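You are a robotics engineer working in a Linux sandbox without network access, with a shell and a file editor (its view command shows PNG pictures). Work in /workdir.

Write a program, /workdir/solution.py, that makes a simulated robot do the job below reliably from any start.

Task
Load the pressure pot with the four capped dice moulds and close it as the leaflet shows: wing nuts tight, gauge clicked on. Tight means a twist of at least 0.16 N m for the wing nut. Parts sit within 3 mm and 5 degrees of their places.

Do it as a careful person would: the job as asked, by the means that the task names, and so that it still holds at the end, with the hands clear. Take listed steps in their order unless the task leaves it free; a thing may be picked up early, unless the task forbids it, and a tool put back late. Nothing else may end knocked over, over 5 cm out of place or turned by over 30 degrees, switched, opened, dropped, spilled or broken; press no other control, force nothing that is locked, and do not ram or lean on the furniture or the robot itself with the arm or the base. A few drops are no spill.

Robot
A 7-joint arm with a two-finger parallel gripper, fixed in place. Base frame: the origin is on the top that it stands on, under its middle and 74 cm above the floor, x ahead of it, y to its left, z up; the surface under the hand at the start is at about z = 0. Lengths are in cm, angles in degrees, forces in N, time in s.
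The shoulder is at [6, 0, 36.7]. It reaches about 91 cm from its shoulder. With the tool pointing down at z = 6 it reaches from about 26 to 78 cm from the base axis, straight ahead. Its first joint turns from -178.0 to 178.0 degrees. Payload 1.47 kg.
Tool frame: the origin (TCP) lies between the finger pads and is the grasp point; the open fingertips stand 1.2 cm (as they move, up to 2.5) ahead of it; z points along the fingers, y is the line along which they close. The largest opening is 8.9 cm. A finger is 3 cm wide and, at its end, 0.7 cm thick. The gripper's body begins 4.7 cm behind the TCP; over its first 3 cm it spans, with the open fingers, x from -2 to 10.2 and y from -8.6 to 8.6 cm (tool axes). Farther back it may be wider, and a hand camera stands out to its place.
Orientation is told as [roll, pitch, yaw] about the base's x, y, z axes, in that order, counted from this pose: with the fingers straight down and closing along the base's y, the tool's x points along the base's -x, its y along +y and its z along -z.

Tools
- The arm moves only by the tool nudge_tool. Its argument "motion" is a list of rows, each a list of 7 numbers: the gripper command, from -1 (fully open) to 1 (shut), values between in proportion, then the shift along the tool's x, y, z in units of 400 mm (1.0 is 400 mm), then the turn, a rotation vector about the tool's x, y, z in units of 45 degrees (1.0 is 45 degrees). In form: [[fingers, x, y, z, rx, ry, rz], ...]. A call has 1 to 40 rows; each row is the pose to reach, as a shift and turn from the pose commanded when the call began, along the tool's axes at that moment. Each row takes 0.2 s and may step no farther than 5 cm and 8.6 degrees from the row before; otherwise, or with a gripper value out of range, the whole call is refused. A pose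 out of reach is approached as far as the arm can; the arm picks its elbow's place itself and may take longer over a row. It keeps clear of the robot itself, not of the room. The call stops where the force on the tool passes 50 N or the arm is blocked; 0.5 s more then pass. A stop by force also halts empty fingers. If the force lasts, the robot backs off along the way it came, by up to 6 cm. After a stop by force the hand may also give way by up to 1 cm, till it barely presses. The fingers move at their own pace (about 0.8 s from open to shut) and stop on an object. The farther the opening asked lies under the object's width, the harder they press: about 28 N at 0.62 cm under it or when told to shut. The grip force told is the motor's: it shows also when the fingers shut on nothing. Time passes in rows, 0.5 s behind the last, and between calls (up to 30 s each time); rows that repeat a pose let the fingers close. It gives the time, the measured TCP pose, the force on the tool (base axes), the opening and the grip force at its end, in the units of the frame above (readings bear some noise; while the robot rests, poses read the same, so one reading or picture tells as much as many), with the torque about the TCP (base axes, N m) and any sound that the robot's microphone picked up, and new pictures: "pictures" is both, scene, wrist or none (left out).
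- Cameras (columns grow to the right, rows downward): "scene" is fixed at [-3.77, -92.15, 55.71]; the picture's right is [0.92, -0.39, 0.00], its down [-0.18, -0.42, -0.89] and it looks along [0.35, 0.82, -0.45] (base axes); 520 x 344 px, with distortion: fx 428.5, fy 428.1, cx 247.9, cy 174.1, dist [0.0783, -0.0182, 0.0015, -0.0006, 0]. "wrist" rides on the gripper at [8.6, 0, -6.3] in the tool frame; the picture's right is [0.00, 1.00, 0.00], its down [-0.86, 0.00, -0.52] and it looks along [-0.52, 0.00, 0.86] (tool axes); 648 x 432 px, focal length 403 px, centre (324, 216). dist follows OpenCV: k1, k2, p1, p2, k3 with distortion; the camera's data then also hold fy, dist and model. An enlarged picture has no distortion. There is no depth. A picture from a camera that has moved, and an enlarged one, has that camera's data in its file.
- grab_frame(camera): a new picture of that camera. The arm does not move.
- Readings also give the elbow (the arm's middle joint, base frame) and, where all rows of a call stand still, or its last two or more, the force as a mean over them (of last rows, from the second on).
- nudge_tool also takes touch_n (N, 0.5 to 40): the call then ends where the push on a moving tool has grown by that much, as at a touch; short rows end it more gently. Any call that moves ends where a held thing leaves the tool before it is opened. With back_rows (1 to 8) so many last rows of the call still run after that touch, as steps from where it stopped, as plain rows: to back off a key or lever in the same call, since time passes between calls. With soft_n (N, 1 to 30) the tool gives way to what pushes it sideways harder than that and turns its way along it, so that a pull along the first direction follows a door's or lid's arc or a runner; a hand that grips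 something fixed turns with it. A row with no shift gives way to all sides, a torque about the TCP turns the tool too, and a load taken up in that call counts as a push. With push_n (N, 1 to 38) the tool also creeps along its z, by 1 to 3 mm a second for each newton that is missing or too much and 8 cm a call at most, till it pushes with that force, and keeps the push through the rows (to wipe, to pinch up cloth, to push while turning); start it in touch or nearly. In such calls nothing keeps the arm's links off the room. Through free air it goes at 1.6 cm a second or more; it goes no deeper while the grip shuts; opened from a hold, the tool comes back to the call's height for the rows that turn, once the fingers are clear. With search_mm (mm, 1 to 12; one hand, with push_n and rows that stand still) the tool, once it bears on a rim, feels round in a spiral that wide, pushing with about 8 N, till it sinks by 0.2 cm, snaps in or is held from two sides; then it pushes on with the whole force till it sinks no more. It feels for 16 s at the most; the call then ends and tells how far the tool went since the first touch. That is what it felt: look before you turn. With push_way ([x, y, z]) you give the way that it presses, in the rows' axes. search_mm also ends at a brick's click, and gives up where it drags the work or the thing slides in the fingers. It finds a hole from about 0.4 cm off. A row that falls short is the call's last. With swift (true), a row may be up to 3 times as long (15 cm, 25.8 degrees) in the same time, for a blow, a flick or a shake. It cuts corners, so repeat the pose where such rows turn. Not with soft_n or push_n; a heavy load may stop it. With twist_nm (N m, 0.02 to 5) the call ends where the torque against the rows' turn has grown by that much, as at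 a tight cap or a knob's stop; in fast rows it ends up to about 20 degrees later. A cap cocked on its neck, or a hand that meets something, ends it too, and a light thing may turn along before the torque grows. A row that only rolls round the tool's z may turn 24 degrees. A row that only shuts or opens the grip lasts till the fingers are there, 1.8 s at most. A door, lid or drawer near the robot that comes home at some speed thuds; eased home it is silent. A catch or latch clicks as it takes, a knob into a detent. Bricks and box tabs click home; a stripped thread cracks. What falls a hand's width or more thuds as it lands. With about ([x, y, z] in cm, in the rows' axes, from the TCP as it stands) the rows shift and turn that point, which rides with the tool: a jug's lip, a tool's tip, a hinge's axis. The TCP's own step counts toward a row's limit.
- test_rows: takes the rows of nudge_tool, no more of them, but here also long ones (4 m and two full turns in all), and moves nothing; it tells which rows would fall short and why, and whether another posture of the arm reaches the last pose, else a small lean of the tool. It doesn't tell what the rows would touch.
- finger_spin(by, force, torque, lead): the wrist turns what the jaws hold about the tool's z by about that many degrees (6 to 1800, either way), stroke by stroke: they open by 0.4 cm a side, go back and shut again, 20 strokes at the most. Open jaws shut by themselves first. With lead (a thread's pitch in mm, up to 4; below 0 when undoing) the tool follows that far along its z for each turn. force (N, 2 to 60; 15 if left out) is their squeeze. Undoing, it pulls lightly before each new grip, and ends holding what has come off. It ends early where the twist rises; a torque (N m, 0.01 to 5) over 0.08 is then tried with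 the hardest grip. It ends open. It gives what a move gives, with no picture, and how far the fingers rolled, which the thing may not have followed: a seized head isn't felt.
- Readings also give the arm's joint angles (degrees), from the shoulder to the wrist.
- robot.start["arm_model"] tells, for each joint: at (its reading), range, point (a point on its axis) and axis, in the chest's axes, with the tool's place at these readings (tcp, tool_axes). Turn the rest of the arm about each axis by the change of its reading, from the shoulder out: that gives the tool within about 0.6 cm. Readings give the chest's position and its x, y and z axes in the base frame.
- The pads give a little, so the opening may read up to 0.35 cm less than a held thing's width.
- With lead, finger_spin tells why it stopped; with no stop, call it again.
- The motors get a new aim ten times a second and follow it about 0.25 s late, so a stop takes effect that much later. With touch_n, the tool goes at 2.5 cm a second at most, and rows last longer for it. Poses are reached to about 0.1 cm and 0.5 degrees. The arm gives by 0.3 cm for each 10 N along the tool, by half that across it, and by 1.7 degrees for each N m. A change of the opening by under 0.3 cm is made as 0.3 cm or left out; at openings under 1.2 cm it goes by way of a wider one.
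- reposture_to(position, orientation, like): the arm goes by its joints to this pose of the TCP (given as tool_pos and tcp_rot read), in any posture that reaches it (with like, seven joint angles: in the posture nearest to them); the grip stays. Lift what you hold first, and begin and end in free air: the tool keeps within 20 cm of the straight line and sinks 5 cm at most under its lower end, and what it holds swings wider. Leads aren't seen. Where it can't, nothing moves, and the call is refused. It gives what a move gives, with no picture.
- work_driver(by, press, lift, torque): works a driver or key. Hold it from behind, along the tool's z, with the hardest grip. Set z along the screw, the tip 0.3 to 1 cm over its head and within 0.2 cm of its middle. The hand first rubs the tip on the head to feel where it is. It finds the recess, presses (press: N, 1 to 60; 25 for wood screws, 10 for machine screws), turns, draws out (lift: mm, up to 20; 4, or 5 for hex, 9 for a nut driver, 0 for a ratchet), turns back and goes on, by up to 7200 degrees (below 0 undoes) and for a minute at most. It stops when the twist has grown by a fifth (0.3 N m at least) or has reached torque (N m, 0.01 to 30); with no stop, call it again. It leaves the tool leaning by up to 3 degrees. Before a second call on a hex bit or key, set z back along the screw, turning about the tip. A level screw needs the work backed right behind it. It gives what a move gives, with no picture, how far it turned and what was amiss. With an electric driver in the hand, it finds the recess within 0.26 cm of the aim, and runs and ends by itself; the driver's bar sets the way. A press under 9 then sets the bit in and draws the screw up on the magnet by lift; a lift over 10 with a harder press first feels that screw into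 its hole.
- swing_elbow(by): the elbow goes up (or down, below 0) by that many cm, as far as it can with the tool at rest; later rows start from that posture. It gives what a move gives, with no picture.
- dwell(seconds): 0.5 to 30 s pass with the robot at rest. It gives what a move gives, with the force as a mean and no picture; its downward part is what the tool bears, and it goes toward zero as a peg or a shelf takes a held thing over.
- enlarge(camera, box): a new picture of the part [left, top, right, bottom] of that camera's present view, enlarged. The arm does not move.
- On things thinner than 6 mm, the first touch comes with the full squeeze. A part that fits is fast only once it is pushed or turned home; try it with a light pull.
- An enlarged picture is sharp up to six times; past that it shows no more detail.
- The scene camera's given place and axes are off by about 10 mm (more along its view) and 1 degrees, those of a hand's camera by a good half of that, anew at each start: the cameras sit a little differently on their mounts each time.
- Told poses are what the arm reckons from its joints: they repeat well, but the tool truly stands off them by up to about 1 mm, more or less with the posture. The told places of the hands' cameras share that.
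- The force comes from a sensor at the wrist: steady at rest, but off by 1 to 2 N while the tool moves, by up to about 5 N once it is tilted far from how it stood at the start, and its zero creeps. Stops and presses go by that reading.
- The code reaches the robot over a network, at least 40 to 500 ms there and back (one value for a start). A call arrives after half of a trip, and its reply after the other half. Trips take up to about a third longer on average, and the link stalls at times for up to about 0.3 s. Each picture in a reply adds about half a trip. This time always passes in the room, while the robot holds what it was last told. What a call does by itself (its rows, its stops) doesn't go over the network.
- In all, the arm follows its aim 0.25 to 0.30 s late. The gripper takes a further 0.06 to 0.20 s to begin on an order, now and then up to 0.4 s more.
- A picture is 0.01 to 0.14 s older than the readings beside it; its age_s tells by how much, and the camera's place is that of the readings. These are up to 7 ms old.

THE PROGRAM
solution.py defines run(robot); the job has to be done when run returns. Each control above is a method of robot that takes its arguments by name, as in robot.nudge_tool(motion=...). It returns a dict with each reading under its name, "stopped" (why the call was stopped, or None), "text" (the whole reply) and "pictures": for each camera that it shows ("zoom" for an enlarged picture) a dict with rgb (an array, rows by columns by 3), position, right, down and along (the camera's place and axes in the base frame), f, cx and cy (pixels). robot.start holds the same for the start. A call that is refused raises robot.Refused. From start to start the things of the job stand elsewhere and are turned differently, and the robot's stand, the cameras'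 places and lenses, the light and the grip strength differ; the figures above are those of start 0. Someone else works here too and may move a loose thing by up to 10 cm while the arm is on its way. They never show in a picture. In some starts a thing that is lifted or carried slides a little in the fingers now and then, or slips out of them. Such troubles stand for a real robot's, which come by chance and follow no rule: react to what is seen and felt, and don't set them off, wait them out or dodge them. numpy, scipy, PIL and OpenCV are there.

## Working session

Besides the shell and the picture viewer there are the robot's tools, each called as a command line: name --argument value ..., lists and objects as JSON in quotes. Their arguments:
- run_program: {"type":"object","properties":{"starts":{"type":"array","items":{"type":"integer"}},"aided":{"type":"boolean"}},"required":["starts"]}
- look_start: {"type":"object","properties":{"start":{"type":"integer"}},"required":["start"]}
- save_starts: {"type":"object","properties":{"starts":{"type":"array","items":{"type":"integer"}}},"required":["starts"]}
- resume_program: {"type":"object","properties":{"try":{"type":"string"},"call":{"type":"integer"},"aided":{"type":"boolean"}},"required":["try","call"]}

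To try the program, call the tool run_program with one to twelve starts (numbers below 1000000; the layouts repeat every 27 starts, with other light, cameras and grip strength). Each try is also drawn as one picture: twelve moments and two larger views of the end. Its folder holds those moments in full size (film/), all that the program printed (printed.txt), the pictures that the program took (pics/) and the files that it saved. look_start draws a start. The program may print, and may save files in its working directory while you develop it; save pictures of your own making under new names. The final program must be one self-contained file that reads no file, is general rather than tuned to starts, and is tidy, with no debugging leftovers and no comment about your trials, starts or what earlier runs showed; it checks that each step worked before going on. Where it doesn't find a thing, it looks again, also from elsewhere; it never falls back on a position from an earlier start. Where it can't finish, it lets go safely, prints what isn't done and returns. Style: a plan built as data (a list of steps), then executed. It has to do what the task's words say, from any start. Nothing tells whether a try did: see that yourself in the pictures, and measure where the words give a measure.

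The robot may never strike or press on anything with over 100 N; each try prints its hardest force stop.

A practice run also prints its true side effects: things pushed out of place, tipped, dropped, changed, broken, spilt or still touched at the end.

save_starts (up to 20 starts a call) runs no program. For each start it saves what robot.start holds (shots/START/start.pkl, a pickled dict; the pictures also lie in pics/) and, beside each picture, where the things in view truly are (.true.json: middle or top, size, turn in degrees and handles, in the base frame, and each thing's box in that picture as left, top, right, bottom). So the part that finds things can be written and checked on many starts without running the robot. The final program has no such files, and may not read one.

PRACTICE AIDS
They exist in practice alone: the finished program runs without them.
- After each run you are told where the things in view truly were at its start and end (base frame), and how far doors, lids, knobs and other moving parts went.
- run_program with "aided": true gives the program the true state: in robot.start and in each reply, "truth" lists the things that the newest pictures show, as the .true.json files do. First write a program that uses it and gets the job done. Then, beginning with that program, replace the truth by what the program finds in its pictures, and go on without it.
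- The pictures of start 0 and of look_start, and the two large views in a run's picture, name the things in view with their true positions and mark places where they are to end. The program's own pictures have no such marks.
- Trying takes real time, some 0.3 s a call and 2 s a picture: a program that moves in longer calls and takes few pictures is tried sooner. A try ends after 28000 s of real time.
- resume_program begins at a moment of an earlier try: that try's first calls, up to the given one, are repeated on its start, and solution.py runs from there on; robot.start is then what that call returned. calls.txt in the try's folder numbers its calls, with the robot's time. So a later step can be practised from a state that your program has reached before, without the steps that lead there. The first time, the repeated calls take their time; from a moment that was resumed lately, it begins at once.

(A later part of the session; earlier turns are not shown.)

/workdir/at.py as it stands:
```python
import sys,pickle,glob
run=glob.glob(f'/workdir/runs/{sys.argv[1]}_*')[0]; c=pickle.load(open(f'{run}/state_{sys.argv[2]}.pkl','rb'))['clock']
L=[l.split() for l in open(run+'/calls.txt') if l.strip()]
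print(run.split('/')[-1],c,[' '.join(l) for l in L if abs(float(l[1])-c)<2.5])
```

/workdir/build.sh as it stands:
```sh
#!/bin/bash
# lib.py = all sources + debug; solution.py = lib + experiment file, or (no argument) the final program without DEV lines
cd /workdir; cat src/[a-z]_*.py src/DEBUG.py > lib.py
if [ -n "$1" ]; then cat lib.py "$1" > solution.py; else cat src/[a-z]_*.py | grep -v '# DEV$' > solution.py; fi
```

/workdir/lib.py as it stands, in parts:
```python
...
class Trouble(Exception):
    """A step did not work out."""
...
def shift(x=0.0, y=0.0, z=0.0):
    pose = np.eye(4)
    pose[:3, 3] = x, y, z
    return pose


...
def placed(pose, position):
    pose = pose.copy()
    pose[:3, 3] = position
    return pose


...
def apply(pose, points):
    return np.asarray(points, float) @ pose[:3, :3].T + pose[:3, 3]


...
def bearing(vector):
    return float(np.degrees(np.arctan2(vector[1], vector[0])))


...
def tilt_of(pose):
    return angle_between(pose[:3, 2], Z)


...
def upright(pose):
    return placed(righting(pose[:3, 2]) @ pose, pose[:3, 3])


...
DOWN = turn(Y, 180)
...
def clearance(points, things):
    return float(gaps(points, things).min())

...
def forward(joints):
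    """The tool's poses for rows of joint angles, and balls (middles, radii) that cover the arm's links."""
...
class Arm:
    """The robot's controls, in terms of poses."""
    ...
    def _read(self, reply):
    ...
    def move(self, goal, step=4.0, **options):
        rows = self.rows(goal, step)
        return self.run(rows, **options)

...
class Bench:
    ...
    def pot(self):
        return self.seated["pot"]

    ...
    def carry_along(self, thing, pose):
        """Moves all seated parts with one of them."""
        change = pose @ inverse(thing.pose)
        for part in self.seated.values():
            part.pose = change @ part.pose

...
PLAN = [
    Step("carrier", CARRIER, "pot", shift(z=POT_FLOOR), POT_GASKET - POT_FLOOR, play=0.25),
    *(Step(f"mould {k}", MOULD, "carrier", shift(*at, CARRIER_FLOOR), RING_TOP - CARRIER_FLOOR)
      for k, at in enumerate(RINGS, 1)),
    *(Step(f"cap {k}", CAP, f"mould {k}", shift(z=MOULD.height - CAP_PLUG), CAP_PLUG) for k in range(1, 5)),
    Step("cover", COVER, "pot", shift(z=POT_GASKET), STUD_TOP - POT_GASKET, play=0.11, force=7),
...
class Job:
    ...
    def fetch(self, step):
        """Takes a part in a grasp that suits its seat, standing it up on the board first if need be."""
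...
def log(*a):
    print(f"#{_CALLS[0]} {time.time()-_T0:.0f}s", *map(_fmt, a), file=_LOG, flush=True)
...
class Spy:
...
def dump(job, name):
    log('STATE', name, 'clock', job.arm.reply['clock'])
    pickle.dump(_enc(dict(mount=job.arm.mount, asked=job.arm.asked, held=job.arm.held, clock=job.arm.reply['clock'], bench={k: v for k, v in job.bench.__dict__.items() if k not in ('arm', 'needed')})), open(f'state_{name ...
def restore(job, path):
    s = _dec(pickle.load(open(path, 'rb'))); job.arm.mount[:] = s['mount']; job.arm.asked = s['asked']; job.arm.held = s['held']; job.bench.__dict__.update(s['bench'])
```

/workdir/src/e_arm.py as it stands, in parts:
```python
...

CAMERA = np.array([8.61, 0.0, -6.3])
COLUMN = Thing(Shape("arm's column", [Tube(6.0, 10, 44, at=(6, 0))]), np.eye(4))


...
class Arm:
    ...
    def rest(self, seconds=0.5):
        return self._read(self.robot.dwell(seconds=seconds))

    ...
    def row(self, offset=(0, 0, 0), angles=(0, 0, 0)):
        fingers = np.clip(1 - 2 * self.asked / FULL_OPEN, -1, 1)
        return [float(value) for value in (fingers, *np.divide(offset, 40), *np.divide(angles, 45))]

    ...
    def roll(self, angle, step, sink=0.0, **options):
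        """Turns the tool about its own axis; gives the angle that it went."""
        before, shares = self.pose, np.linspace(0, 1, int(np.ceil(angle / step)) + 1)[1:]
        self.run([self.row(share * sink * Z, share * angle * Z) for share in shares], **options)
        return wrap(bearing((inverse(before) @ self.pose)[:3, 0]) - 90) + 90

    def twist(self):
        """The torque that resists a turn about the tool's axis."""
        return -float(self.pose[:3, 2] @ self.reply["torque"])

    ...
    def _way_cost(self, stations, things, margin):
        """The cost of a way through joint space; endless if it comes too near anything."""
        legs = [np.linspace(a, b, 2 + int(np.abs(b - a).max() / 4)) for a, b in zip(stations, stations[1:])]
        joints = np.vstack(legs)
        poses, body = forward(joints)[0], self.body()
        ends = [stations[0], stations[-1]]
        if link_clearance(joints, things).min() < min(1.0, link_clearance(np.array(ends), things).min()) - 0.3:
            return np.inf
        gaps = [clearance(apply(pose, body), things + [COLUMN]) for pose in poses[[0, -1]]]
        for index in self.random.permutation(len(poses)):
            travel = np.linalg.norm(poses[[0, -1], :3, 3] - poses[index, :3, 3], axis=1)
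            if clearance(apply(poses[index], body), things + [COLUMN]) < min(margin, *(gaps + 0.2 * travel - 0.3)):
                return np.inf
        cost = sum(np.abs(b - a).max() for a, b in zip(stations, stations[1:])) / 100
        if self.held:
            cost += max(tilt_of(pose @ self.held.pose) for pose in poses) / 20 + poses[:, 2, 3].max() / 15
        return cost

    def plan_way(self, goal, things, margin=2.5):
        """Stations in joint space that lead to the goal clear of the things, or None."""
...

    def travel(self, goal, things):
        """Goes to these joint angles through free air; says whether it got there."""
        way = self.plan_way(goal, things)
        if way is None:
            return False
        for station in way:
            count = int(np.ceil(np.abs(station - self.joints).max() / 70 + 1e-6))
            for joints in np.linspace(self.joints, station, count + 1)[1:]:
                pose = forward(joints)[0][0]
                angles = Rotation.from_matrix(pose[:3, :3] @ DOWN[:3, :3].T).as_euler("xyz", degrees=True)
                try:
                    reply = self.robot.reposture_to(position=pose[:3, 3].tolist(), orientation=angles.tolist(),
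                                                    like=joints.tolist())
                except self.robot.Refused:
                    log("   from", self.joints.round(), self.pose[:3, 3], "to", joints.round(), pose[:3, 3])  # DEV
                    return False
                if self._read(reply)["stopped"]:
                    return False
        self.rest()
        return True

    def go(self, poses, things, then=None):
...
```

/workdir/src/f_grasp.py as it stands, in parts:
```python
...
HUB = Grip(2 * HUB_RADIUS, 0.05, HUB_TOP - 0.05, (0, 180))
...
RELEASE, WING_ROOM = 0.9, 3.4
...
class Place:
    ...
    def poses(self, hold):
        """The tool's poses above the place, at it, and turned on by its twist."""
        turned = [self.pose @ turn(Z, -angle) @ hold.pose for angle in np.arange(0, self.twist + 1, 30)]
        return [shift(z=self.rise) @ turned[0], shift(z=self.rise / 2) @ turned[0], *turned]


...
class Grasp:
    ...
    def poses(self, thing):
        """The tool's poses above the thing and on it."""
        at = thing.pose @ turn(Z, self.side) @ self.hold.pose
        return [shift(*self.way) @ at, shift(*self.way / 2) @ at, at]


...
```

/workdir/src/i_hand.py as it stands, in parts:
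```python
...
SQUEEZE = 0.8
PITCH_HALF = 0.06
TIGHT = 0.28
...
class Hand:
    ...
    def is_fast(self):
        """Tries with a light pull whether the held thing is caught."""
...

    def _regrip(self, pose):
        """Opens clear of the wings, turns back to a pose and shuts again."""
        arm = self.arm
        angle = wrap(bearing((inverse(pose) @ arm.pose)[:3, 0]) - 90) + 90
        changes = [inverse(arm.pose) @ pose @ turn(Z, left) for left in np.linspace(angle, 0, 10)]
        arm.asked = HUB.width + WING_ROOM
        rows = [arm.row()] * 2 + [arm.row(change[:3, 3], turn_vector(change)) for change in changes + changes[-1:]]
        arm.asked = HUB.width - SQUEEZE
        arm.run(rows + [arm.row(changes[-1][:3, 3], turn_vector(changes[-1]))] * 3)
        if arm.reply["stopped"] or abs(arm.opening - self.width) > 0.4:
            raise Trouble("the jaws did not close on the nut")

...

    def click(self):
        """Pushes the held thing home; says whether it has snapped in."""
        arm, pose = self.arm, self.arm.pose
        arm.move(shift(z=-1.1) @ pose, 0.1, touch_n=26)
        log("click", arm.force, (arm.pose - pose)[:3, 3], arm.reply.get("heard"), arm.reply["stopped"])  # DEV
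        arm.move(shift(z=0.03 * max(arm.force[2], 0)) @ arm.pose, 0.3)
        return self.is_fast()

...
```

```bash
cd /workdir && cat > x2.py <<'EOF'

def run(robot):
    spy = Spy(robot); arm = Arm(spy)
    def rep(joints, like=True):
        joints = np.array(joints, float)
        pose = forward(joints)[0][0]
        angles = Rotation.from_matrix(pose[:3, :3] @ DOWN[:3, :3].T).as_euler("xyz", degrees=True)
        k = dict(like=joints.tolist()) if like else {}
        before, c, t = arm.joints, arm.reply['clock'], time.time()
        try:
            arm._read(robot.reposture_to(position=pose[:3, 3].tolist(), orientation=angles.tolist(), **k))
        except robot.Refused as e:
            log('REF', before.round().astype(int).tolist(), '->', joints.round().astype(int).tolist(), pose[:3, 3], round(tilt_of(pose @ DOWN)), f'{time.time()-t:.1f}s', str(e)[:30]); return False
        log('ok ', before.round().astype(int).tolist(), '->', joints.round().astype(int).tolist(), 'off', np.abs(arm.joints - joints).max(), pose[:3, 3], round(tilt_of(pose @ DOWN)), f'{time.time()-t:.1f}s', 'clock', arm.reply['clock'] - c, arm.reply['stopped'])
        return True
    home = [-90, 0, 0, 110, 0, 70, 0]
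    rep(home)
    log(arm.reply['text'])
    # walk q5 / q6 with the tool high over the table
    for q5 in (0, -45, -90, -135):
        rep([-90, 0, 0, 110, q5, 40, 0])
        rep([-90, 0, 0, 110, q5, -40, 0])
        rep([-90, 0, 0, 110, q5, 0, 0])
        rep([-90, 0, 0, 110, q5, 40, 0])
    for q5 in (-45, -90, -135):
        rep([-90, 25, 0, 110, q5, 40, 0])
        rep([-90, 25, 0, 110, q5, -40, 0])
        rep([-90, 25, 0, 110, q5, 0, 0])
        rep([-90, 25, 0, 110, q5, 40, 0])
    rep(home)
    pairs = [([-9, 35, 46, 128, -46, 35, -109], [-24, 4, 47, 146, -97, -2, -57]),
             ([4, -8, 25, 146, -105, -3, 18], [-3, 14, 36, 137, -76, 17, -45]),
             ([4, -8, 25, 146, -105, -3, 18], [15, -19, -23, 145, -101, -40, 12]),
             ([31, 0, 18, 132, -61, 13, -94], [80, 17, -42, 127, -80, -26, -72]),
             ([-21, 17, 56, 152, -114, 3, -73], [-43, -11, 74, 134, -125, -33, -50])]
    for a, b in pairs:
        rep([0, 0, 0, 110, 0, 70, 0])
        if rep(a):
            if not rep(b):
                for s in (0.25, 0.5, 0.75, 1):
                    rep(np.array(a) + s * (np.array(b) - a))
        arm.move(shift(z=12) @ arm.pose)
EOF
./build.sh x2.py; python at.py 016 cover
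```

```text
016_start0 1127.2 ['617 1125.6 s reposture_to', '618 1127.2 s dwell', '619 1127.6 s grab_frame']
```

resume_program --try "016_start0" --call 619

```text
start 0: the program ran to its end; ended at 1251 s after 52 calls; force stops 0; side effects: none; picture: runs/020_start0/film.png
truly, at the start (base frame, cm): mould carrier middle [22.5, 21.0, 4.2], turned -90.0 degrees; dice mould middle [18.5, 39.5, 2.5], turned 90.0 degrees; mould cap middle [37.5, 39.5, 1.9], turned 90.0 degrees; dice mould middle [18.5, 32.1, 2.5], turned 90.0 degrees; mould cap middle [33.7, 46.9, 0.9], turned 66.0 degrees; dice mould middle [26.0, 39.5, 2.5], turned 90.0 degrees; mould cap middle [44.7, 34.1, 1.9], turned -40.0 degrees; dice mould middle [28.2, 33.4, 2.5], turned 135.0 degrees; mould cap middle [41.1, 2.6, 1.9], turned -138.0 degrees; pot cover middle [42.8, -37.9, 3.5], turned 91.0 degrees; wing nut middle [9.1, -14.2, 1.1], turned 66.0 degrees; wing nut middle [24.7, -34.6, 2.1], turned -49.0 degrees; wing nut middle [8.3, -26.2, 1.1], turned 103.0 degrees; wing nut middle [20.4, -42.9, 2.1], turned -58.0 degrees; pressure gauge middle [33.6, -17.0, 2.9], turned 106.0 degrees; pressure pot middle [26.5, 0.0, 6.0], turned -90.0 degrees
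truly, at the end (base frame, cm): pot cover middle [26.5, 0.1, 11.3], turned -90.0 degrees; wing nut middle [9.1, -14.2, 1.1], turned 66.0 degrees; wing nut middle [24.7, -34.6, 2.1], turned -49.0 degrees; wing nut middle [8.3, -26.2, 1.1], turned 103.0 degrees; wing nut middle [20.4, -42.9, 2.1], turned -58.0 degrees; pressure gauge middle [33.6, -17.0, 2.9], turned 106.0 degrees
```

```bash
cd /workdir && cat runs/020_start0/log.txt | cut -c1-220
```

```text
#2 4s ok  [-9, -50, -4, 160, -4, 70, 50] -> [-90, 0, 0, 110, 0, 70, 0] off 4.20 [6.00 -47.69 36.89] 0 2.4s clock 4.30 None
#2 4s clock: 1129.8
tool_pos: [6.09, -47.67, 36.95]
tcp_rot: [0.2, 0.0, 90.2]
contact_force: [1.0, -0.5, -0.1]
torque: [0.1, 0.17, 0.03]
gripper_width: 3.56
grip_force: 0.1
joint angles: [-85.8, -0.1, -4.0, 110.0, -0.2, 70.0, 0.1]
elbow: [6.01, -5.2, 66.0]
chest position: [0.01, 0.0, 36.69]
chest axes: [[1.0, 0.0, 0.0], [0.0, 1.0, 0.0], [0.0, 0.0, 1.0]]
#2 6s ok  [-86, 0, -4, 110, 0, 70, 0] -> [-90, 0, 0, 110, 0, 40, 0] off 5.60 [6.00 -59.01 43.99] 30 1.4s clock 2.50 None
#2 8s ok  [-84, 0, -6, 110, 0, 40, 0] -> [-90, 0, 0, 110, 0, -40, 0] off 9.60 [6.00 -60.68 77.15] 110 2.0s clock 2.70 None
#2 9s ok  [-80, 0, -10, 110, 0, -40, 0] -> [-90, 0, 0, 110, 0, 0, 0] off 11.50 [6.00 -65.88 60.27] 70 1.3s clock 2.00 None
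#2 10s ok  [-79, 0, -12, 110, 0, 0, 0] -> [-90, 0, 0, 110, 0, 40, 0] off 13.20 [6.00 -59.01 43.99] 30 1.3s clock 2.00 None
#2 12s ok  [-77, 0, -13, 110, 0, 40, 0] -> [-90, 0, 0, 110, -45, 40, 0] off 14.20 [-1.10 -60.01 46.76] 46 1.5s clock 2.10 None
#2 14s ok  [-76, 0, -14, 110, -45, 40, 0] -> [-90, 0, 0, 110, -45, -40, 0] off 16.70 [21.33 -58.50 71.18] 100 1.9s clock 2.80 None
#2 15s ok  [-73, 0, -16, 110, -45, -40, 0] -> [-90, 0, 0, 110, -45, 0, 0] off 17.70 [11.37 -65.11 58.18] 70 1.4s clock 1.90 None
#2 16s ok  [-72, 0, -18, 110, -44, 0, -1] -> [-90, 0, 0, 110, -45, 40, 0] off 18.70 [-1.10 -60.01 46.76] 46 1.2s clock 2.00 None
#2 18s ok  [-71, 0, -19, 110, -45, 40, 0] -> [-90, 0, 0, 110, -90, 40, 0] off 19.60 [-4.04 -62.44 53.43] 75 1.2s clock 2.00 None
#2 19s ok  [-70, 0, -20, 110, -90, 40, 0] -> [-90, 0, 0, 110, -90, -40, 0] off 22.20 [27.69 -53.26 56.77] 75 1.6s clock 2.70 None
#2 20s ok  [-68, 0, -22, 110, -89, -40, -1] -> [-90, 0, 0, 110, -90, 0, 0] off 23.20 [13.60 -63.28 53.13] 70 1.3s clock 2.00 None
#2 22s ok  [-67, 0, -23, 110, -92, 0, 2] -> [-90, 0, 0, 110, -90, 40, 0] off 24.50 [-4.04 -62.44 53.43] 75 1.1s clock 2.00 None
#2 23s ok  [-66, 0, -24, 110, -90, 39, 0] -> [-90, 0, 0, 110, -135, 40, 0] off 25.10 [-1.10 -64.87 60.10] 100 1.2s clock 2.00 None
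#2 24s ok  [-65, 0, -25, 110, -135, 40, 0] -> [-90, 0, 0, 110, -135, -40, 0] off 26.30 [21.33 -48.02 42.36] 46 1.6s clock 2.80 None
#2 26s ok  [-64, 0, -26, 110, -135, -40, 0] -> [-90, 0, 0, 110, -135, 0, 0] off 27.10 [11.37 -61.44 48.08] 70 1.1s clock 1.90 None
#2 27s ok  [-63, 0, -27, 110, -134, 0, -1] -> [-90, 0, 0, 110, -135, 40, 0] off 27.80 [-1.10 -64.87 60.10] 100 1.1s clock 2.00 None
#2 28s ok  [-62, 0, -28, 110, -135, 40, 0] -> [-90, 25, 0, 110, -45, 40, 0] off 3.30 [-1.10 -58.64 20.45] 30 1.7s clock 2.90 None
#2 30s ok  [-87, 25, -3, 110, -43, 39, -1] -> [-90, 25, 0, 110, -45, -40, 0] off 0.50 [21.33 -67.60 43.23] 77 1.5s clock 2.70 None
#2 31s ok  [-90, 25, 0, 110, -44, -40, 0] -> [-90, 25, 0, 110, -45, 0, 0] off 2.50 [11.37 -68.09 28.65] 45 1.3s clock 2.20 None
#2 32s ok  [-90, 25, 0, 110, -48, 0, 2] -> [-90, 25, 0, 110, -45, 40, 0] off 3.80 [-1.10 -58.64 20.45] 30 1.1s clock 2.00 None
#2 34s ok  [-87, 25, -4, 110, -43, 39, -1] -> [-90, 25, 0, 110, -90, 40, 0] off 0.30 [-4.04 -63.66 25.47] 57 1.1s clock 2.00 None
#2 35s ok  [-90, 25, 0, 110, -90, 40, 0] -> [-90, 25, 0, 110, -90, -40, 0] off 1.40 [27.69 -56.75 32.38] 57 1.7s clock 2.80 None
#2 36s ok  [-89, 25, -1, 110, -90, -40, 0] -> [-90, 25, 0, 110, -90, 0, 0] off 2.70 [13.60 -64.29 24.85] 45 1.2s clock 1.90 None
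#2 38s ok  [-88, 25, -3, 110, -87, -1, -2] -> [-90, 25, 0, 110, -90, 40, 0] off 0.90 [-4.04 -63.66 25.47] 57 1.3s clock 2.10 None
#2 40s ok  [-89, 25, -1, 110, -90, 40, 0] -> [-90, 25, 0, 110, -135, 40, 0] off 3.40 [-1.10 -68.68 30.50] 77 2.3s clock 2.20 None
#2 42s ok  [-87, 25, -3, 110, -135, 40, 1] -> [-90, 25, 0, 110, -135, -40, 0] off 0.70 [21.33 -45.91 21.54] 30 1.6s clock 2.70 None
#2 43s ok  [-90, 25, 1, 110, -136, -40, 1] -> [-90, 25, 0, 110, -135, 0, 0] off 1.30 [11.37 -60.49 21.05] 45 1.3s clock 1.90 None
#2 44s ok  [-89, 25, -1, 110, -135, -1, 0] -> [-90, 25, 0, 110, -135, 40, 0] off 3.30 [-1.10 -68.68 30.50] 77 1.2s clock 2.00 None
#2 46s ok  [-87, 25, -3, 110, -135, 39, 1] -> [-90, 0, 0, 110, 0, 70, 0] off 0.90 [6.00 -47.69 36.89] 0 2.0s clock 3.80 None
#2 48s ok  [-89, 0, -1, 110, 0, 70, 0] -> [0, 0, 0, 110, 0, 70, 0] off 36.10 [53.69 0.00 36.89] 0 1.9s clock 3.10 None
#2 50s ok  [-36, 0, 36, 110, 0, 70, 0] -> [-9, 35, 46, 128, -46, 35, -109] off 0.50 [41.52 28.95 9.02] 0 1.8s clock 3.20 None
#2 51s ok  [-8, 35, 46, 128, -46, 35, -109] -> [-24, 4, 47, 146, -97, -2, -57] off 2.60 [41.83 25.23 19.53] 31 1.3s clock 2.20 None
#3 55s ok  [43, -22, -9, 154, -16, 18, -129] -> [0, 0, 0, 110, 0, 70, 0] off 9.80 [53.69 0.00 36.89] 0 2.0s clock 3.70 None
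#3 57s ok  [10, 0, -10, 110, 0, 70, 0] -> [4, -8, 25, 146, -105, -3, 18] off 5.00 [40.90 28.23 25.56] 40 1.8s clock 3.40 None
#3 58s ok  [9, -8, 20, 146, -104, -2, 16] -> [-3, 14, 36, 137, -76, 17, -45] off 2.60 [46.00 28.49 17.49] 28 1.5s clock 2.40 None
#4 61s ok  [-1, -9, 38, 140, -17, 22, -94] -> [0, 0, 0, 110, 0, 70, 0] off 9.10 [53.69 0.00 36.89] 0 1.9s clock 3.00 None
#4 63s ok  [-9, 0, 9, 110, 0, 70, 0] -> [4, -8, 25, 146, -105, -3, 18] off 2.40 [40.90 28.23 25.56] 40 1.8s clock 3.10 None
#4 64s ok  [6, -8, 23, 146, -105, -2, 18] -> [15, -19, -23, 145, -101, -40, 12] off 1.20 [44.90 16.19 42.44] 61 1.5s clock 2.10 None
#5 68s ok  [6, -21, -11, 120, -123, -49, 49] -> [0, 0, 0, 110, 0, 70, 0] off 14.00 [53.69 0.00 36.89] 0 2.4s clock 4.40 None
#5 70s ok  [14, 0, -14, 110, 0, 70, 0] -> [31, 0, 18, 132, -61, 13, -94] off 5.60 [41.27 43.05 32.27] 43 1.8s clock 2.90 None
#5 71s ok  [37, 0, 12, 132, -61, 13, -94] -> [80, 17, -42, 127, -80, -26, -72] off 3.80 [37.89 46.53 27.25] 45 1.3s clock 2.30 None
#6 74s ok  [91, 12, -51, 103, -133, -34, -14] -> [0, 0, 0, 110, 0, 70, 0] off 25.50 [53.69 0.00 36.89] 0 2.2s clock 3.70 None
#6 76s ok  [26, 0, -25, 110, 0, 70, 0] -> [-21, 17, 56, 152, -114, 3, -73] off 1.50 [27.26 28.73 12.22] 22 1.9s clock 3.40 None
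#6 78s ok  [-20, 16, 55, 152, -115, 3, -72] -> [-43, -11, 74, 134, -125, -33, -50] off 1.90 [32.58 32.97 27.35] 31 1.7s clock 1.90 None
```

```bash
cd /workdir && cat > x2.py <<'EOF'

def run(robot):
    job = Job(Spy(robot)); arm, hand, bench = job.arm, job.hand, job.bench
    restore(job, '/workdir/runs/016_start0/state_cover.pkl')
    bench.carry_along(bench.pot, placed(upright(bench.pot.pose), (*bench.pot.pose[:2, 3], 1.0)))
    job.fetch(PLAN[10])
    dump(job, 'held')
    def rep(joints, like=True):
        joints = np.array(joints, float)
        pose = forward(joints)[0][0]
        angles = Rotation.from_matrix(pose[:3, :3] @ DOWN[:3, :3].T).as_euler("xyz", degrees=True)
        k = dict(like=joints.tolist()) if like else {}
        before, c, t = arm.joints, arm.reply['clock'], time.time()
        P = forward(np.linspace(before, joints, 21))[0]; tl = [round(tilt_of(p @ DOWN)) for p in P]
        info = f'tilt {tl[0]} {max(tl)} {tl[-1]}'
        try:
            arm._read(robot.reposture_to(position=pose[:3, 3].tolist(), orientation=angles.tolist(), **k))
        except robot.Refused as e:
            log('REF', before.round().astype(int).tolist(), '->', joints.round().astype(int).tolist(), pose[:3, 3], info, f'{time.time()-t:.1f}s', str(e)[:30]); return False
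        log('ok ', before.round().astype(int).tolist(), '->', joints.round().astype(int).tolist(), 'off', np.abs(arm.joints - joints).max(), pose[:3, 3], info, f'{time.time()-t:.1f}s', 'clock', arm.reply['clock'] - c, arm.reply['stopped'], arm.opening)
        return True
    home = [-90, 0, 0, 110, 0, 70, 0]
    arm.move(shift(z=12) @ arm.pose)
    rep(home)
    log(arm.reply['text'])
    for q5 in (0, -45, -90, -135):
        rep([-90, 25, 0, 110, q5, 40, 0])
        rep([-90, 25, 0, 110, q5, -40, 0])
        rep([-90, 25, 0, 110, q5, 0, 0])
        rep([-90, 25, 0, 110, q5, 40, 0])
    rep(home)
    pairs = [([-9, 35, 46, 128, -46, 35, -109], [-24, 4, 47, 146, -97, -2, -57]),
             ([4, -8, 25, 146, -105, -3, 18], [-3, 14, 36, 137, -76, 17, -45]),
             ([4, -8, 25, 146, -105, -3, 18], [15, -19, -23, 145, -101, -40, 12]),
             ([31, 0, 18, 132, -61, 13, -94], [80, 17, -42, 127, -80, -26, -72]),
             ([-21, 17, 56, 152, -114, 3, -73], [-43, -11, 74, 134, -125, -33, -50])]
    for a, b in pairs:
        rep([0, 0, 0, 110, 0, 70, 0])
        if rep(a):
            if not rep(b):
                for s in (0.25, 0.5, 0.75, 1):
                    rep(np.array(a) + s * (np.array(b) - a))
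        arm.move(shift(z=12) @ arm.pose)
EOF
./build.sh x2.py
```

```text
(no output)
```

resume_program --try "016_start0" --call 619

```text
start 0: the program ran to its end; ended at 1249 s after 76 calls; force stops 0; side effects: pot nut3 is still touched; picture: runs/021_start0/film.png
truly, at the start (base frame, cm): mould carrier middle [22.5, 21.0, 4.2], turned -90.0 degrees; dice mould middle [18.5, 39.5, 2.5], turned 90.0 degrees; mould cap middle [37.5, 39.5, 1.9], turned 90.0 degrees; dice mould middle [18.5, 32.1, 2.5], turned 90.0 degrees; mould cap middle [33.7, 46.9, 0.9], turned 66.0 degrees; dice mould middle [26.0, 39.5, 2.5], turned 90.0 degrees; mould cap middle [44.7, 34.1, 1.9], turned -40.0 degrees; dice mould middle [28.2, 33.4, 2.5], turned 135.0 degrees; mould cap middle [41.1, 2.6, 1.9], turned -138.0 degrees; pot cover middle [42.8, -37.9, 3.5], turned 91.0 degrees; wing nut middle [9.1, -14.2, 1.1], turned 66.0 degrees; wing nut middle [24.7, -34.6, 2.1], turned -49.0 degrees; wing nut middle [8.3, -26.2, 1.1], turned 103.0 degrees; wing nut middle [20.4, -42.9, 2.1], turned -58.0 degrees; pressure gauge middle [33.6, -17.0, 2.9], turned 106.0 degrees; pressure pot middle [26.5, 0.0, 6.0], turned -90.0 degrees
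truly, at the end (base frame, cm): pot cover middle [26.5, 0.1, 11.3], turned -90.0 degrees; wing nut middle [9.1, -14.2, 1.1], turned 66.0 degrees; wing nut middle [24.7, -34.6, 2.1], turned -49.0 degrees; wing nut middle [8.3, -26.2, 1.1], turned 103.0 degrees; wing nut middle [33.0, 33.7, 37.9], turned 35.0 degrees; pressure gauge middle [33.6, -17.0, 2.9], turned 106.0 degrees
```

```bash
cd /workdir && cat runs/021_start0/log.txt | cut -c1-220
```

```text
#11 25s   fits [0.57, 0.52] [0.56] [2, 11]
#11 25s inspect wing nut 2 [20.40 -42.87 2.10] tilt 0.00 score 0.56
#18 39s hover [-0.02 -0.04 0.00] 0.70
#24 46s grip 1.68 18.80 [0.70 -0.80 0.00] [0.01 0.05 -0.07]
#25 47s gripped [-0.01 -0.09 -0.09] [-0.08 2.72 0.26] 0.74
#27 50s STATE held clock 1172.40
#28 52s REF [-42, 40, -46, 94, -147, -61, -41] -> [-90, 0, 0, 110, 0, 70, 0] [6.00 -47.69 36.89] tilt 0 59 0 0.5s it found no way there; nothing
#28 52s clock: 1174.2
tool_pos: [20.42, -42.92, 20.81]
tcp_rot: [0.3, 0.2, -57.3]
contact_force: [0.7, -0.1, -0.3]
torque: [0.03, 0.12, 0.03]
gripper_width: 1.68
grip_force: 18.5
joint angles: [-41.8, 40.3, -46.3, 93.5, -147.3, -60.7, -40.6]
elbow: [19.69, -17.3, 56.68]
joints allow a turn about the tool's z of: [240.0, -150.0]
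chest position: [0.01, 0.0, 36.69]
chest axes: [[1.0, 0.0, 0.0], [0.0, 1.0, 0.0], [0.0, 0.0, 1.0]]
#28 52s REF [-42, 40, -46, 94, -147, -61, -41] -> [-90, 25, 0, 110, 0, 40, 0] [6.00 -56.56 18.37] tilt 0 50 5 0.6s it found no way there; nothing
#28 53s REF [-42, 40, -46, 94, -147, -61, -41] -> [-90, 25, 0, 110, 0, -40, 0] [6.00 -72.09 47.72] tilt 0 86 85 0.5s it found no way there; nothing
#28 53s REF [-42, 40, -46, 94, -147, -61, -41] -> [-90, 25, 0, 110, 0, 0, 0] [6.00 -69.66 30.22] tilt 0 59 45 0.5s it found no way there; nothing
#28 54s REF [-42, 40, -46, 94, -147, -61, -41] -> [-90, 25, 0, 110, 0, 40, 0] [6.00 -56.56 18.37] tilt 0 50 5 0.5s it found no way there; nothing
#28 54s REF [-42, 40, -46, 94, -147, -61, -41] -> [-90, 25, 0, 110, -45, 40, 0] [-1.10 -58.64 20.45] tilt 0 47 30 0.6s it found no way there; nothing
#28 55s REF [-42, 40, -46, 94, -147, -61, -41] -> [-90, 25, 0, 110, -45, -40, 0] [21.33 -67.60 43.23] tilt 0 77 77 0.5s it found no way there; nothing
#28 56s REF [-42, 40, -46, 94, -147, -61, -41] -> [-90, 25, 0, 110, -45, 0, 0] [11.37 -68.09 28.65] tilt 0 51 45 0.6s it found no way there; nothing
#28 56s REF [-42, 40, -46, 94, -147, -61, -41] -> [-90, 25, 0, 110, -45, 40, 0] [-1.10 -58.64 20.45] tilt 0 47 30 0.5s it found no way there; nothing
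#28 57s REF [-42, 40, -46, 94, -147, -61, -41] -> [-90, 25, 0, 110, -90, 40, 0] [-4.04 -63.66 25.47] tilt 0 57 57 0.5s it found no way there; nothing
#28 59s ok  [-42, 40, -46, 94, -147, -61, -41] -> [-90, 25, 0, 110, -90, -40, 0] off 2.40 [27.69 -56.75 32.38] tilt 0 57 57 2.6s clock 7.30 None 1.68
#28 61s ok  [-88, 25, -2, 110, -89, -41, 0] -> [-90, 25, 0, 110, -90, 0, 0] off 3.50 [13.60 -64.29 24.85] tilt 57 57 45 1.7s clock 1.90 None 1.68
#28 63s ok  [-87, 25, -4, 110, -88, -2, -1] -> [-90, 25, 0, 110, -90, 40, 0] off 0.30 [-4.04 -63.66 25.47] tilt 45 57 57 2.1s clock 2.10 None 1.68
#28 65s ok  [-90, 25, 0, 110, -90, 40, 0] -> [-90, 25, 0, 110, -135, 40, 0] off 4.70 [-1.10 -68.68 30.50] tilt 57 77 77 1.8s clock 2.10 None 1.68
#28 68s ok  [-86, 25, -5, 110, -135, 39, 2] -> [-90, 25, 0, 110, -135, -40, 0] off 0.80 [21.33 -45.91 21.54] tilt 77 77 30 2.8s clock 3.10 None 1.68
#28 69s ok  [-91, 25, 1, 110, -135, -39, 0] -> [-90, 25, 0, 110, -135, 0, 0] off 0.80 [11.37 -60.49 21.05] tilt 30 45 45 1.7s clock 1.90 None 1.68
#28 71s ok  [-89, 25, -1, 110, -134, 0, 0] -> [-90, 25, 0, 110, -135, 40, 0] off 2.80 [-1.10 -68.68 30.50] tilt 45 77 77 1.8s clock 2.00 None 1.68
#28 75s ok  [-88, 25, -3, 110, -134, 39, 0] -> [-90, 0, 0, 110, 0, 70, 0] off 1.10 [6.00 -47.69 36.89] tilt 77 77 0 4.0s clock 4.10 None 1.68
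#28 78s ok  [-89, 0, -1, 110, 0, 70, 0] -> [0, 0, 0, 110, 0, 70, 0] off 35.90 [53.69 0.00 36.89] tilt 0 0 0 3.1s clock 3.70 None 1.68
#28 81s ok  [-36, 0, 36, 110, 0, 70, 0] -> [-9, 35, 46, 128, -46, 35, -109] off 0.30 [41.52 28.95 9.02] tilt 0 7 0 2.9s clock 3.30 None 1.68
#28 82s REF [-9, 35, 46, 128, -46, 35, -109] -> [-24, 4, 47, 146, -97, -2, -57] [41.83 25.23 19.53] tilt 0 31 31 0.5s it found no way there; nothing
#28 84s ok  [-9, 35, 46, 128, -46, 35, -109] -> [-13, 27, 46, 132, -59, 26, -96] off 1.05 [44.89 28.25 12.66] tilt 0 13 13 1.9s clock 2.60 None 1.68
#28 85s ok  [-12, 27, 45, 132, -58, 26, -96] -> [-16, 20, 46, 137, -72, 16, -83] off 1.60 [45.93 27.66 16.07] tilt 13 23 23 1.4s clock 1.40 None 1.68
#28 86s ok  [-15, 19, 45, 137, -71, 16, -84] -> [-20, 12, 47, 142, -84, 7, -70] off 1.85 [44.78 26.81 18.48] tilt 23 29 29 1.4s clock 1.50 None 1.68
#28 88s ok  [-18, 11, 45, 142, -82, 7, -72] -> [-24, 4, 47, 146, -97, -2, -57] off 3.60 [41.83 25.23 19.53] tilt 29 31 31 1.3s clock 1.40 None 1.68
#29 94s ok  [43, -22, -9, 154, -15, 18, -130] -> [0, 0, 0, 110, 0, 70, 0] off 7.30 [53.69 0.00 36.89] tilt 31 31 0 3.5s clock 3.70 None 1.68
#29 94s REF [7, 0, -7, 110, 0, 70, 0] -> [4, -8, 25, 146, -105, -3, 18] [40.90 28.23 25.56] tilt 0 48 40 0.5s it found no way there; nothing
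#30 97s ok  [7, 1, -7, 89, 0, 90, 0] -> [0, 0, 0, 110, 0, 70, 0] off 6.80 [53.69 0.00 36.89] tilt 0 0 0 1.4s clock 1.50 None 1.68
#30 97s REF [7, 0, -7, 110, 0, 70, 0] -> [4, -8, 25, 146, -105, -3, 18] [40.90 28.23 25.56] tilt 0 48 40 0.5s it found no way there; nothing
#31 100s ok  [6, 1, -6, 89, 0, 90, 0] -> [0, 0, 0, 110, 0, 70, 0] off 6.30 [53.69 0.00 36.89] tilt 0 0 0 1.3s clock 1.50 None 1.68
#31 103s ok  [6, 0, -6, 110, 0, 70, 0] -> [31, 0, 18, 132, -61, 13, -94] off 3.20 [41.27 43.05 32.27] tilt 0 43 43 3.3s clock 3.60 None 1.68
#31 104s REF [28, 0, 21, 132, -60, 13, -95] -> [80, 17, -42, 127, -80, -26, -72] [37.89 46.53 27.25] tilt 43 45 45 0.6s it found no way there; nothing
#31 105s ok  [28, 0, 21, 132, -60, 13, -95] -> [43, 4, 3, 131, -66, 3, -88] off 1.25 [41.08 44.82 30.89] tilt 43 44 44 1.4s clock 1.90 None 1.68
#31 107s ok  [42, 4, 4, 131, -65, 3, -89] -> [56, 8, -12, 130, -70, -6, -83] off 2.40 [40.41 45.96 29.25] tilt 44 44 44 1.5s clock 1.40 None 1.68
#31 108s ok  [53, 9, -10, 129, -72, -6, -82] -> [68, 13, -27, 128, -75, -16, -78] off 1.70 [39.33 46.50 27.87] tilt 44 45 45 1.4s clock 1.60 None 1.68
#31 110s ok  [66, 12, -25, 129, -74, -16, -79] -> [80, 17, -42, 127, -80, -26, -72] off 3.90 [37.89 46.53 27.25] tilt 45 45 45 1.4s clock 1.50 None 1.68
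#32 112s REF [91, 12, -52, 103, -133, -34, -13] -> [0, 0, 0, 110, 0, 70, 0] [53.69 0.00 36.89] tilt 45 68 0 0.6s it found no way there; nothing
#32 115s ok  [91, 12, -52, 103, -133, -34, -13] -> [-21, 17, 56, 152, -114, 3, -73] off 0.60 [27.26 28.73 12.22] tilt 45 45 22 3.3s clock 3.80 None 1.68
#32 116s REF [-20, 17, 56, 152, -114, 3, -72] -> [-43, -11, 74, 134, -125, -33, -50] [32.58 32.97 27.35] tilt 22 33 31 0.6s it found no way there; nothing
#32 117s ok  [-20, 17, 56, 152, -114, 3, -72] -> [-26, 10, 60, 148, -117, -6, -67] off 0.55 [30.42 30.83 17.09] tilt 22 28 28 1.1s clock 1.80 None 1.68
#32 118s ok  [-26, 10, 61, 148, -117, -6, -67] -> [-32, 3, 65, 143, -120, -15, -62] off 4.50 [32.21 32.12 21.48] tilt 28 32 32 1.2s clock 1.30 None 1.68
#32 119s ok  [-28, 2, 60, 144, -117, -15, -64] -> [-38, -4, 70, 138, -122, -24, -56] off 2.70 [32.84 32.80 24.97] tilt 32 33 33 1.2s clock 1.40 None 1.68
#32 121s ok  [-35, -4, 67, 138, -123, -24, -55] -> [-43, -11, 74, 134, -125, -33, -50] off 0.90 [32.58 32.97 27.35] tilt 33 33 31 1.5s clock 1.40 None 1.68
```

```bash
cd /workdir && cat runs/019_start0/log.txt | cut -c1-200 | head -50; grep -E "stroke|pull|creep" runs/018_start0/log.txt | cut -c1-200 | head -40
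```

```text
#2 2s ===== wing nut 1
#11 17s   fits [0.58, 0.52] [0.56] [3, 10]
#11 17s inspect wing nut 2 [20.40 -42.90 2.10] tilt 0.00 score 0.56 | err [0.00 0.00 0.00] tilt 0 yawerr 0.44
#18 28s hover [-0.02 -0.00 0.00] 0.70 | err [-0.02 -0.00 0.00] tilt 0 yawerr 0.58
#21 32s grip 1.68 18.60 [0.60 0.10 0.10] [-0.03 0.00 0.01]
#22 33s gripped [-0.03 -0.08 -0.08] [-0.03 2.55 0.15] 0.73 | err [-0.01 -0.01 0.00] tilt 0 yawerr 0.80
#31 48s in hand [-0.05 0.04 -0.01] [-0.05 0.17 0.08] 0.78 | err [-0.03 0.04 -0.06] tilt 0 yawerr 1.10
#32 49s anchor [-0.03 0.02 -0.00] 0.78 | err [-0.07 0.14 -0.03] tilt 0 yawerr 0.03
#32 49s base 0.52 | err [-0.18 0.08 -0.05] tilt 0 yawerr 0.16
#36 57s down [0.00 0.00] [0.01 0.01 0.01] [0.30 -1.90 1.80] [0.08, 0.12, 0.04] stopped in row 13:
#37 62s stroke 0 180.20 [0.00 -0.05 -0.09] [-0.60 -3.20 1.50] 0.02 1.68
#39 71s stroke 1 180.10 [0.01 -0.06 -0.26] [-0.80 -2.60 2.00] 0.03 1.68
#41 76s pull True [0.00 0.01 0.00] [-0.10 -3.30 1.20]
#44 86s stroke 2 180.40 [0.03 -0.07 -0.03] [0.20 -3.20 -1.80] -0.00 1.68
#46 96s stroke 3 180.30 [-0.04 0.16 -0.02] [-0.10 -1.40 -0.80] 0.02 1.60
#48 106s stroke 4 180.10 [0.01 0.10 -0.10] [2.30 4.90 -1.70] 0.01 1.60
#50 114s stroke 5 180.40 [-0.07 0.12 -0.07] [0.60 8.20 -1.60] 0.03 1.60
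#52 126s stroke 6 180.20 [-0.05 0.05 -0.08] [-1.70 8.70 -0.20] 0.02 1.60
#54 136s stroke 7 180.10 [-0.05 -0.04 -0.10] [-1.40 5.50 -1.50] 0.02 1.60
#56 145s stroke 8 179.80 [-0.01 -0.13 -0.03] [-1.10 2.40 -0.90] 0.02 1.60
#58 156s stroke 9 180.90 [0.05 -0.33 -0.09] [-2.20 -8.20 -1.40] 0.02 1.60
#60 170s stroke 10 180.50 [0.46 -0.01 -0.04] [6.90 -6.20 -1.60] 0.02 1.60
#62 187s stroke 11 180.19 [0.17 0.08 0.18] [7.60 -3.90 -1.70] -0.00 1.60
#64 200s STOPPED nudge_tool stopped in row 5: the torque grew by the amount asked; the commanded pose is now the measured one
#64 200s stroke 12 92.70 [0.04 0.07 -0.02] [-0.40 0.50 -1.20] -0.08 1.60
#65 202s STOPPED nudge_tool stopped in row 3: the torque grew by the amount asked; the commanded pose is now the measured one
#66 205s   creep 0.17 1.60 8.80
#67 208s   creep 0.18 1.60 6.70
#68 211s   creep 0.15 1.60 4.10
#69 214s   creep 0.22 1.60 1.70
#70 216s   creep 0.28 1.60 -0.70
#81 230s check wing nut 1 [-0.11 0.05 -0.03] [-2.58 1.39 110.07] 0.63 | err [0.00 0.06 -0.02] tilt 0 yawerr -0.75
#81 230s STATE wing nut 1 clock 1333.00
#81 230s ===== wing nut 2
#88 244s   fits [0.48, 0.52] [0.64] [1, 177]
#88 244s inspect wing nut 2 [24.68 -34.55 2.10] tilt 0.00 score 0.64 | err [-0.02 0.05 -0.00] tilt 0 yawerr -1.09
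#95 258s hover [-0.00 -0.07 0.00] 0.76 | err [-0.02 -0.03 -0.00] tilt 0 yawerr -0.41
#101 264s grip 1.68 20.40 [0.90 -0.50 0.00] [-0.06 -0.01 -0.02]
#102 265s gripped [-0.03 -0.06 -0.06] [0.01 2.48 -0.04] 0.80 | err [-0.02 0.00 0.00] tilt 0 yawerr -0.60
#106 273s REFUSED reposture_to it found no way there; nothing moved
#106 273s    from [-35.00 8.00 2.00 139.00 -142.00 -40.00 -29.00] [36.55 -3.77 19.53] to [-39.00 -27.00 48.00 165.00 -148.00 -39.00 -6.00] [19.84 6.53 17.22]
#112 289s SHORT row 8 (row 8: the arm would meet the robot's body; short by 0.0 cm and 166.0 degrees; another posture of the arm reaches the last pose)
#112 289s TROUBLE wing nut 2 there is no way to its place
#115 294s REFUSED reposture_to it found no way there; nothing moved
#115 294s    from [88.00 55.00 -105.00 145.00 -122.00 -70.00 15.00] [31.73 5.45 21.98] to [66.00 15.00 -68.00 152.00 -70.00 -12.00 -16.00] [47.29 6.05 15.29]
#118 300s REFUSED reposture_to it found no way there; nothing moved
#118 300s    from [61.00 -9.00 -23.00 161.00 -44.00 -41.00 26.00] [31.08 39.20 35.45] to [35.00 9.00 -14.00 157.00 9.00 14.00 -33.00] [37.41 10.61 8.80]
#119 302s REFUSED reposture_to it found no way there; nothing moved
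#119 302s    from [61.00 -9.00 -23.00 161.00 -44.00 -41.00 26.00] [31.08 39.20 35.45] to [-8.00 10.00 23.00 157.00 -16.00 15.00 -15.00] [37.41 10.61 8.80]
#121 306s REFUSED reposture_to it found no way there; nothing moved
#90 204s creep [0.02 -0.05 0.00] yaw 1.70 tilt 0.73 [0.60 -0.30 0.50] [0.1, 0.12, 0.06] 1.68 
#91 207s creep [0.04 -0.06 0.00] yaw -4.50 tilt 0.73 [0.50 -0.80 0.80] [0.12, 0.09, -0.02] 1.60 
#92 209s creep [0.02 -0.05 0.00] yaw -9.40 tilt 0.73 [0.90 -0.50 0.60] [0.03, 0.16, 0.42] 1.60 
#93 212s creep [0.02 -0.06 0.00] yaw -15.40 tilt 0.73 [1.10 -2.60 0.20] [0.06, 0.2, 0.52] 1.64 
#176 343s pull [-0.03 -0.09 -0.75] yaw 90.30 tilt 0.22 [4.60 -1.40 -19.00] [0.12, 0.13, 0.09] 4.32 
```

```bash
cd /workdir && for d in runs/*; do echo $d $(stat -c '%y' $d/calls.txt | cut -c12-19) $(wc -l < $d/calls.txt) $(tail -1 $d/calls.txt) $(ls $d/pics 2>/dev/null | wc -l) $(tail -1 $d/log.txt 2>/dev/null | cut -c1-14); done; nproc; du -sh runs; df -h /workdir | tail -1
```

```text
runs/002_start1 4
runs/004_start0 00:00:00 11 11 11.1 s enlarge 26
runs/005_start0 00:00:00 35 35 20.9 s enlarge 24
runs/006_start0 00:00:00 47 47 90.8 s nudge_tool 54
runs/007_start0 00:00:00 33 33 83.2 s enlarge 32
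runs/008_start0 00:00:00 52 52 87.1 s enlarge 44
runs/009_start10 00:00:00 62 62 85.2 s enlarge 48
runs/009_start11 00:00:00 53 53 80.0 s enlarge 44
runs/009_start14 00:00:00 68 68 93.7 s enlarge 48
runs/009_start15 00:00:00 67 67 112.9 s enlarge 52
runs/009_start17 00:00:00 14 14 19.9 s grab_frame 16
runs/009_start2 00:00:00 49 49 76.4 s enlarge 44
runs/009_start20 00:00:00 15 15 18.6 s grab_frame 16
runs/009_start23 00:00:00 55 55 75.9 s enlarge 44
runs/009_start26 00:00:00 60 60 87.5 s enlarge 44
runs/009_start4 00:00:00 73 73 114.0 s enlarge 48
runs/009_start5 00:00:00 54 54 85.7 s enlarge 44
runs/009_start8 00:00:00 61 61 98.6 s enlarge 48
runs/010_start0 4
runs/011_start0 00:00:00 249 249 576.4 s enlarge 106 #256 582s insp
runs/012_start0 00:00:00 1 1 0.2 s grab_frame 6
runs/013_start0 00:00:00 41 41 98.3 s enlarge 38 #42 97s inspec
runs/014_start0 00:00:00 378 378 696.1 s nudge_tool 124 #383 545s grip
runs/015_start0 00:00:00 57 57 69.0 s grab_frame 58 roll [40.83 -8
runs/016_start0 00:00:00 619 619 1127.6 s grab_frame 100 #268 821s STAT
runs/017_start0 00:00:00 728 728 1322.5 s nudge_tool 36 #111 486s STAT
runs/018_start0 00:00:00 793 793 1460.1 s enlarge 40 #176 343s pull
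runs/019_start0 00:00:00 932 932 1784.5 s reposture_to 88 #336 675s TROU
runs/020_start0 00:00:00 671 671 1250.8 s nudge_tool 4 #6 78s ok [-2
runs/021_start0 00:00:00 679 679 1248.8 s nudge_tool 12 #32 121s ok [
2
527M	runs
/dev/vda        252G  2.0G   80G   3% /stat: cannot statx 'runs/002_start1/calls.txt': No such file or directory
bash: runs/002_start1/calls.txt: No such file or directory
tail: cannot open 'runs/002_start1/calls.txt' for reading: No such file or directory
stat: cannot statx 'runs/010_start0/calls.txt': No such file or directory
bash: runs/010_start0/calls.txt: No such file or directory
tail: cannot open 'runs/010_start0/calls.txt' for reading: No such file or directory
```

```bash
cd /workdir && for d in runs/009*; do echo $d $(stat -c '%w %z' $d | cut -c12-19,48-55) $(stat -c '%z' $d/calls.txt | cut -c12-19); done; ls runs/009_start2; cat runs/009_start2/printed.txt | head
```

```text
runs/009_start10 08:23:0908:24:28 08:24:28
runs/009_start11 08:22:4408:23:56 08:23:56
runs/009_start14 08:22:5708:24:23 08:24:23
runs/009_start15 08:23:0908:24:40 08:24:40
runs/009_start17 08:22:5608:23:18 08:23:18
runs/009_start2 08:22:4408:23:54 08:23:54
runs/009_start20 08:22:5808:23:20 08:23:20
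runs/009_start23 08:22:4408:23:55 08:23:55
runs/009_start26 08:22:4308:23:59 08:23:59
runs/009_start4 08:23:1208:24:46 08:24:46
runs/009_start5 08:22:5708:24:13 08:24:13
runs/009_start8 08:23:1108:24:30 08:24:30
calls.txt
data.pkl
film
film.png
pics
printed.txt
solution.py
```

```bash
cd /workdir && python - <<'EOF'
import re
def sub(path, old, new):
    s = open(path).read()
    assert s.count(old) == 1, (path, old, s.count(old))
    open(path, 'w').write(s.replace(old, new))

sub('src/e_arm.py', '''        gaps = [clearance(apply(pose, body), things + [COLUMN]) for pose in poses[[0, -1]]]
        for index in self.random.permutation(len(poses)):
            travel = np.linalg.norm(poses[[0, -1], :3, 3] - poses[index, :3, 3], axis=1)
            if clearance(apply(poses[index], body), things + [COLUMN]) < min(margin, *(gaps + 0.2 * travel - 0.3)):
                return np.inf
        cost = sum(np.abs(b - a).max() for a, b in zip(stations, stations[1:])) / 100
''', '''
        def room(pose):
            points = apply(pose, body)
            return clearance(points, things + [COLUMN]), points[:, 2].min() - LOOSE_TOP

        at_ends = np.array([room(pose) for pose in poses[[0, -1]]])
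        for index in self.random.permutation(len(poses)):
            travel = np.linalg.norm(poses[[0, -1], :3, 3] - poses[index, :3, 3], axis=1)
            if (room(poses[index]) < (at_ends + 0.2 * travel[:, None] - 0.3).min(0).clip(None, margin)).any():
                return np.inf
        cost = sum(np.abs(b - a).max() for a, b in zip(stations, stations[1:])) / 100
        cost += np.linalg.norm(np.diff(poses[:, :3, 3], axis=0), axis=1).sum() / 100
''')
sub('src/e_arm.py', '''CAMERA = np.array([8.61, 0.0, -6.3])
''', '''CAMERA = np.array([8.61, 0.0, -6.3])
LOOSE_TOP = 5.5
''')
sub('src/e_arm.py', '''    def travel(self, goal, things):
        """Goes to these joint angles through free air; says whether it got there."""
        way = self.plan_way(goal, things)
        if way is None:
            return False
        for station in way:
            count = int(np.ceil(np.abs(station - self.joints).max() / 70 + 1e-6))
            for joints in np.linspace(self.joints, station, count + 1)[1:]:
                pose = forward(joints)[0][0]
                angles = Rotation.from_matrix(pose[:3, :3] @ DOWN[:3, :3].T).as_euler("xyz", degrees=True)
                try:
                    reply = self.robot.reposture_to(position=pose[:3, 3].tolist(), orientation=angles.tolist(),
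                                                    like=joints.tolist())
                except self.robot.Refused:
                    log("   from", self.joints.round(), self.pose[:3, 3], "to", joints.round(), pose[:3, 3])  # DEV
                    return False
                if self._read(reply)["stopped"]:
                    return False
        self.rest()
        return True
''', '''    def _stride(self, start, end):
        """Goes straight through joint space, in halves if that is too far for one call; says whether it got there."""
        span = np.abs(end - start).max()
        if span < (35 if self.held else 70):
            pose = forward(end)[0][0]
            angles = Rotation.from_matrix(pose[:3, :3] @ DOWN[:3, :3].T).as_euler("xyz", degrees=True)
            try:
                reply = self.robot.reposture_to(position=pose[:3, 3].tolist(), orientation=angles.tolist(), like=end.tolist())
                return not self._read(reply)["stopped"]
            except self.robot.Refused:
                log("   from", self.joints.round(), self.pose[:3, 3], "to", end.round(), pose[:3, 3])  # DEV
                if span < 8:
                    return False
        return self._stride(start, (start + end) / 2) and self._stride((start + end) / 2, end)

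    def travel(self, goal, things):
        """Goes to these joint angles through free air; says whether it got there."""
        way = self.plan_way(goal, things)
        arrived = way is not None and all(self._stride(*leg) for leg in zip([self.joints, *way], way))
        log("  travel", arrived, way and len(way), self.joints.round().astype(int).tolist(), self.pose[:3, 3].round().astype(int).tolist()) if self.held or not arrived else 0  # DEV
        self.rest()
        return arrived
''')
sub('src/f_grasp.py', "for angle in np.arange(0, self.twist + 1, 30)]", "for angle in np.arange(0, self.twist + 1, 29.8)]")

s = open('src/i_hand.py').read()
a, b = s.index('    def _regrip(self, pose):'), s.index('    def click(self):')
s = s[:a] + '''    def _regrip(self, offset):
        """Opens clear of the wings, goes half a turn back and by an offset in the base frame, and shuts again."""
        arm = self.arm
        offset = arm.pose[:3, :3].T @ offset
        arm.asked = HUB.width + WING_ROOM
        rows = [arm.row()] * 2 + [arm.row(share * offset, -180 * share * Z) for share in (*np.linspace(0, 1, 9)[1:], 1)]
        arm.asked = HUB.width - SQUEEZE
        arm.run(rows + [arm.row(offset, -180 * Z)] * 3)
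        if arm.reply["stopped"] or abs(arm.opening - self.width) > 0.4:
            raise Trouble("the jaws did not close on the nut")

    def _tighten(self, room, zero):
        """Turns on slowly by the room that is left in a stroke; says whether the nut has become tight."""
        arm = self.arm
        while True:
            if arm.twist() - zero > 0.1 or arm.reply["stopped"]:
                for _ in range(4):
                    room -= arm.roll(2.5, 1.25)
                    log("  creep", arm.twist() - zero, arm.opening, bearing(arm.pose[:3, 0]))  # DEV
                    if arm.twist() - zero > TIGHT:
                        return True
            elif room > 2:
                room -= arm.roll(min(room, 60), 2, twist_nm=0.15)
            if room < (-25 if arm.twist() - zero > 0.1 else 2):
                return False

    def screw(self, height):
        """Screws the held nut down from so high over its seat, half a turn at a time, till it is tight."""
        arm = self.arm
        level, lowest, caught = arm.pose[2, 3], arm.pose[2, 3] - height, False
        zero, still = arm.twist(), arm.force
        for stroke in range(26):
            options = {} if caught else {"push_n": 5}
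            turned = arm.roll(180, 22.5, caught * PITCH_HALF, twist_nm=0.12, **options)
            log("stroke", stroke, turned, arm.pose[:3, 3], arm.force - still, arm.twist() - zero, arm.opening)  # DEV
            if self._tighten(180 - turned, zero):
                return
            pushed = (arm.force - still)[:2]
            caught = caught or stroke % 2 and self.is_fast()
            level = max(lowest, level - PITCH_HALF * bool(caught))
            self._regrip(np.r_[0.01 * (pushed - pushed.clip(-3, 3)), level - arm.pose[2, 3]])
        raise Trouble("the nut does not get tight")

''' + s[b:]
open('src/i_hand.py', 'w').write(s)
EOF
./build.sh x1.py
```

```text
(no output)
```

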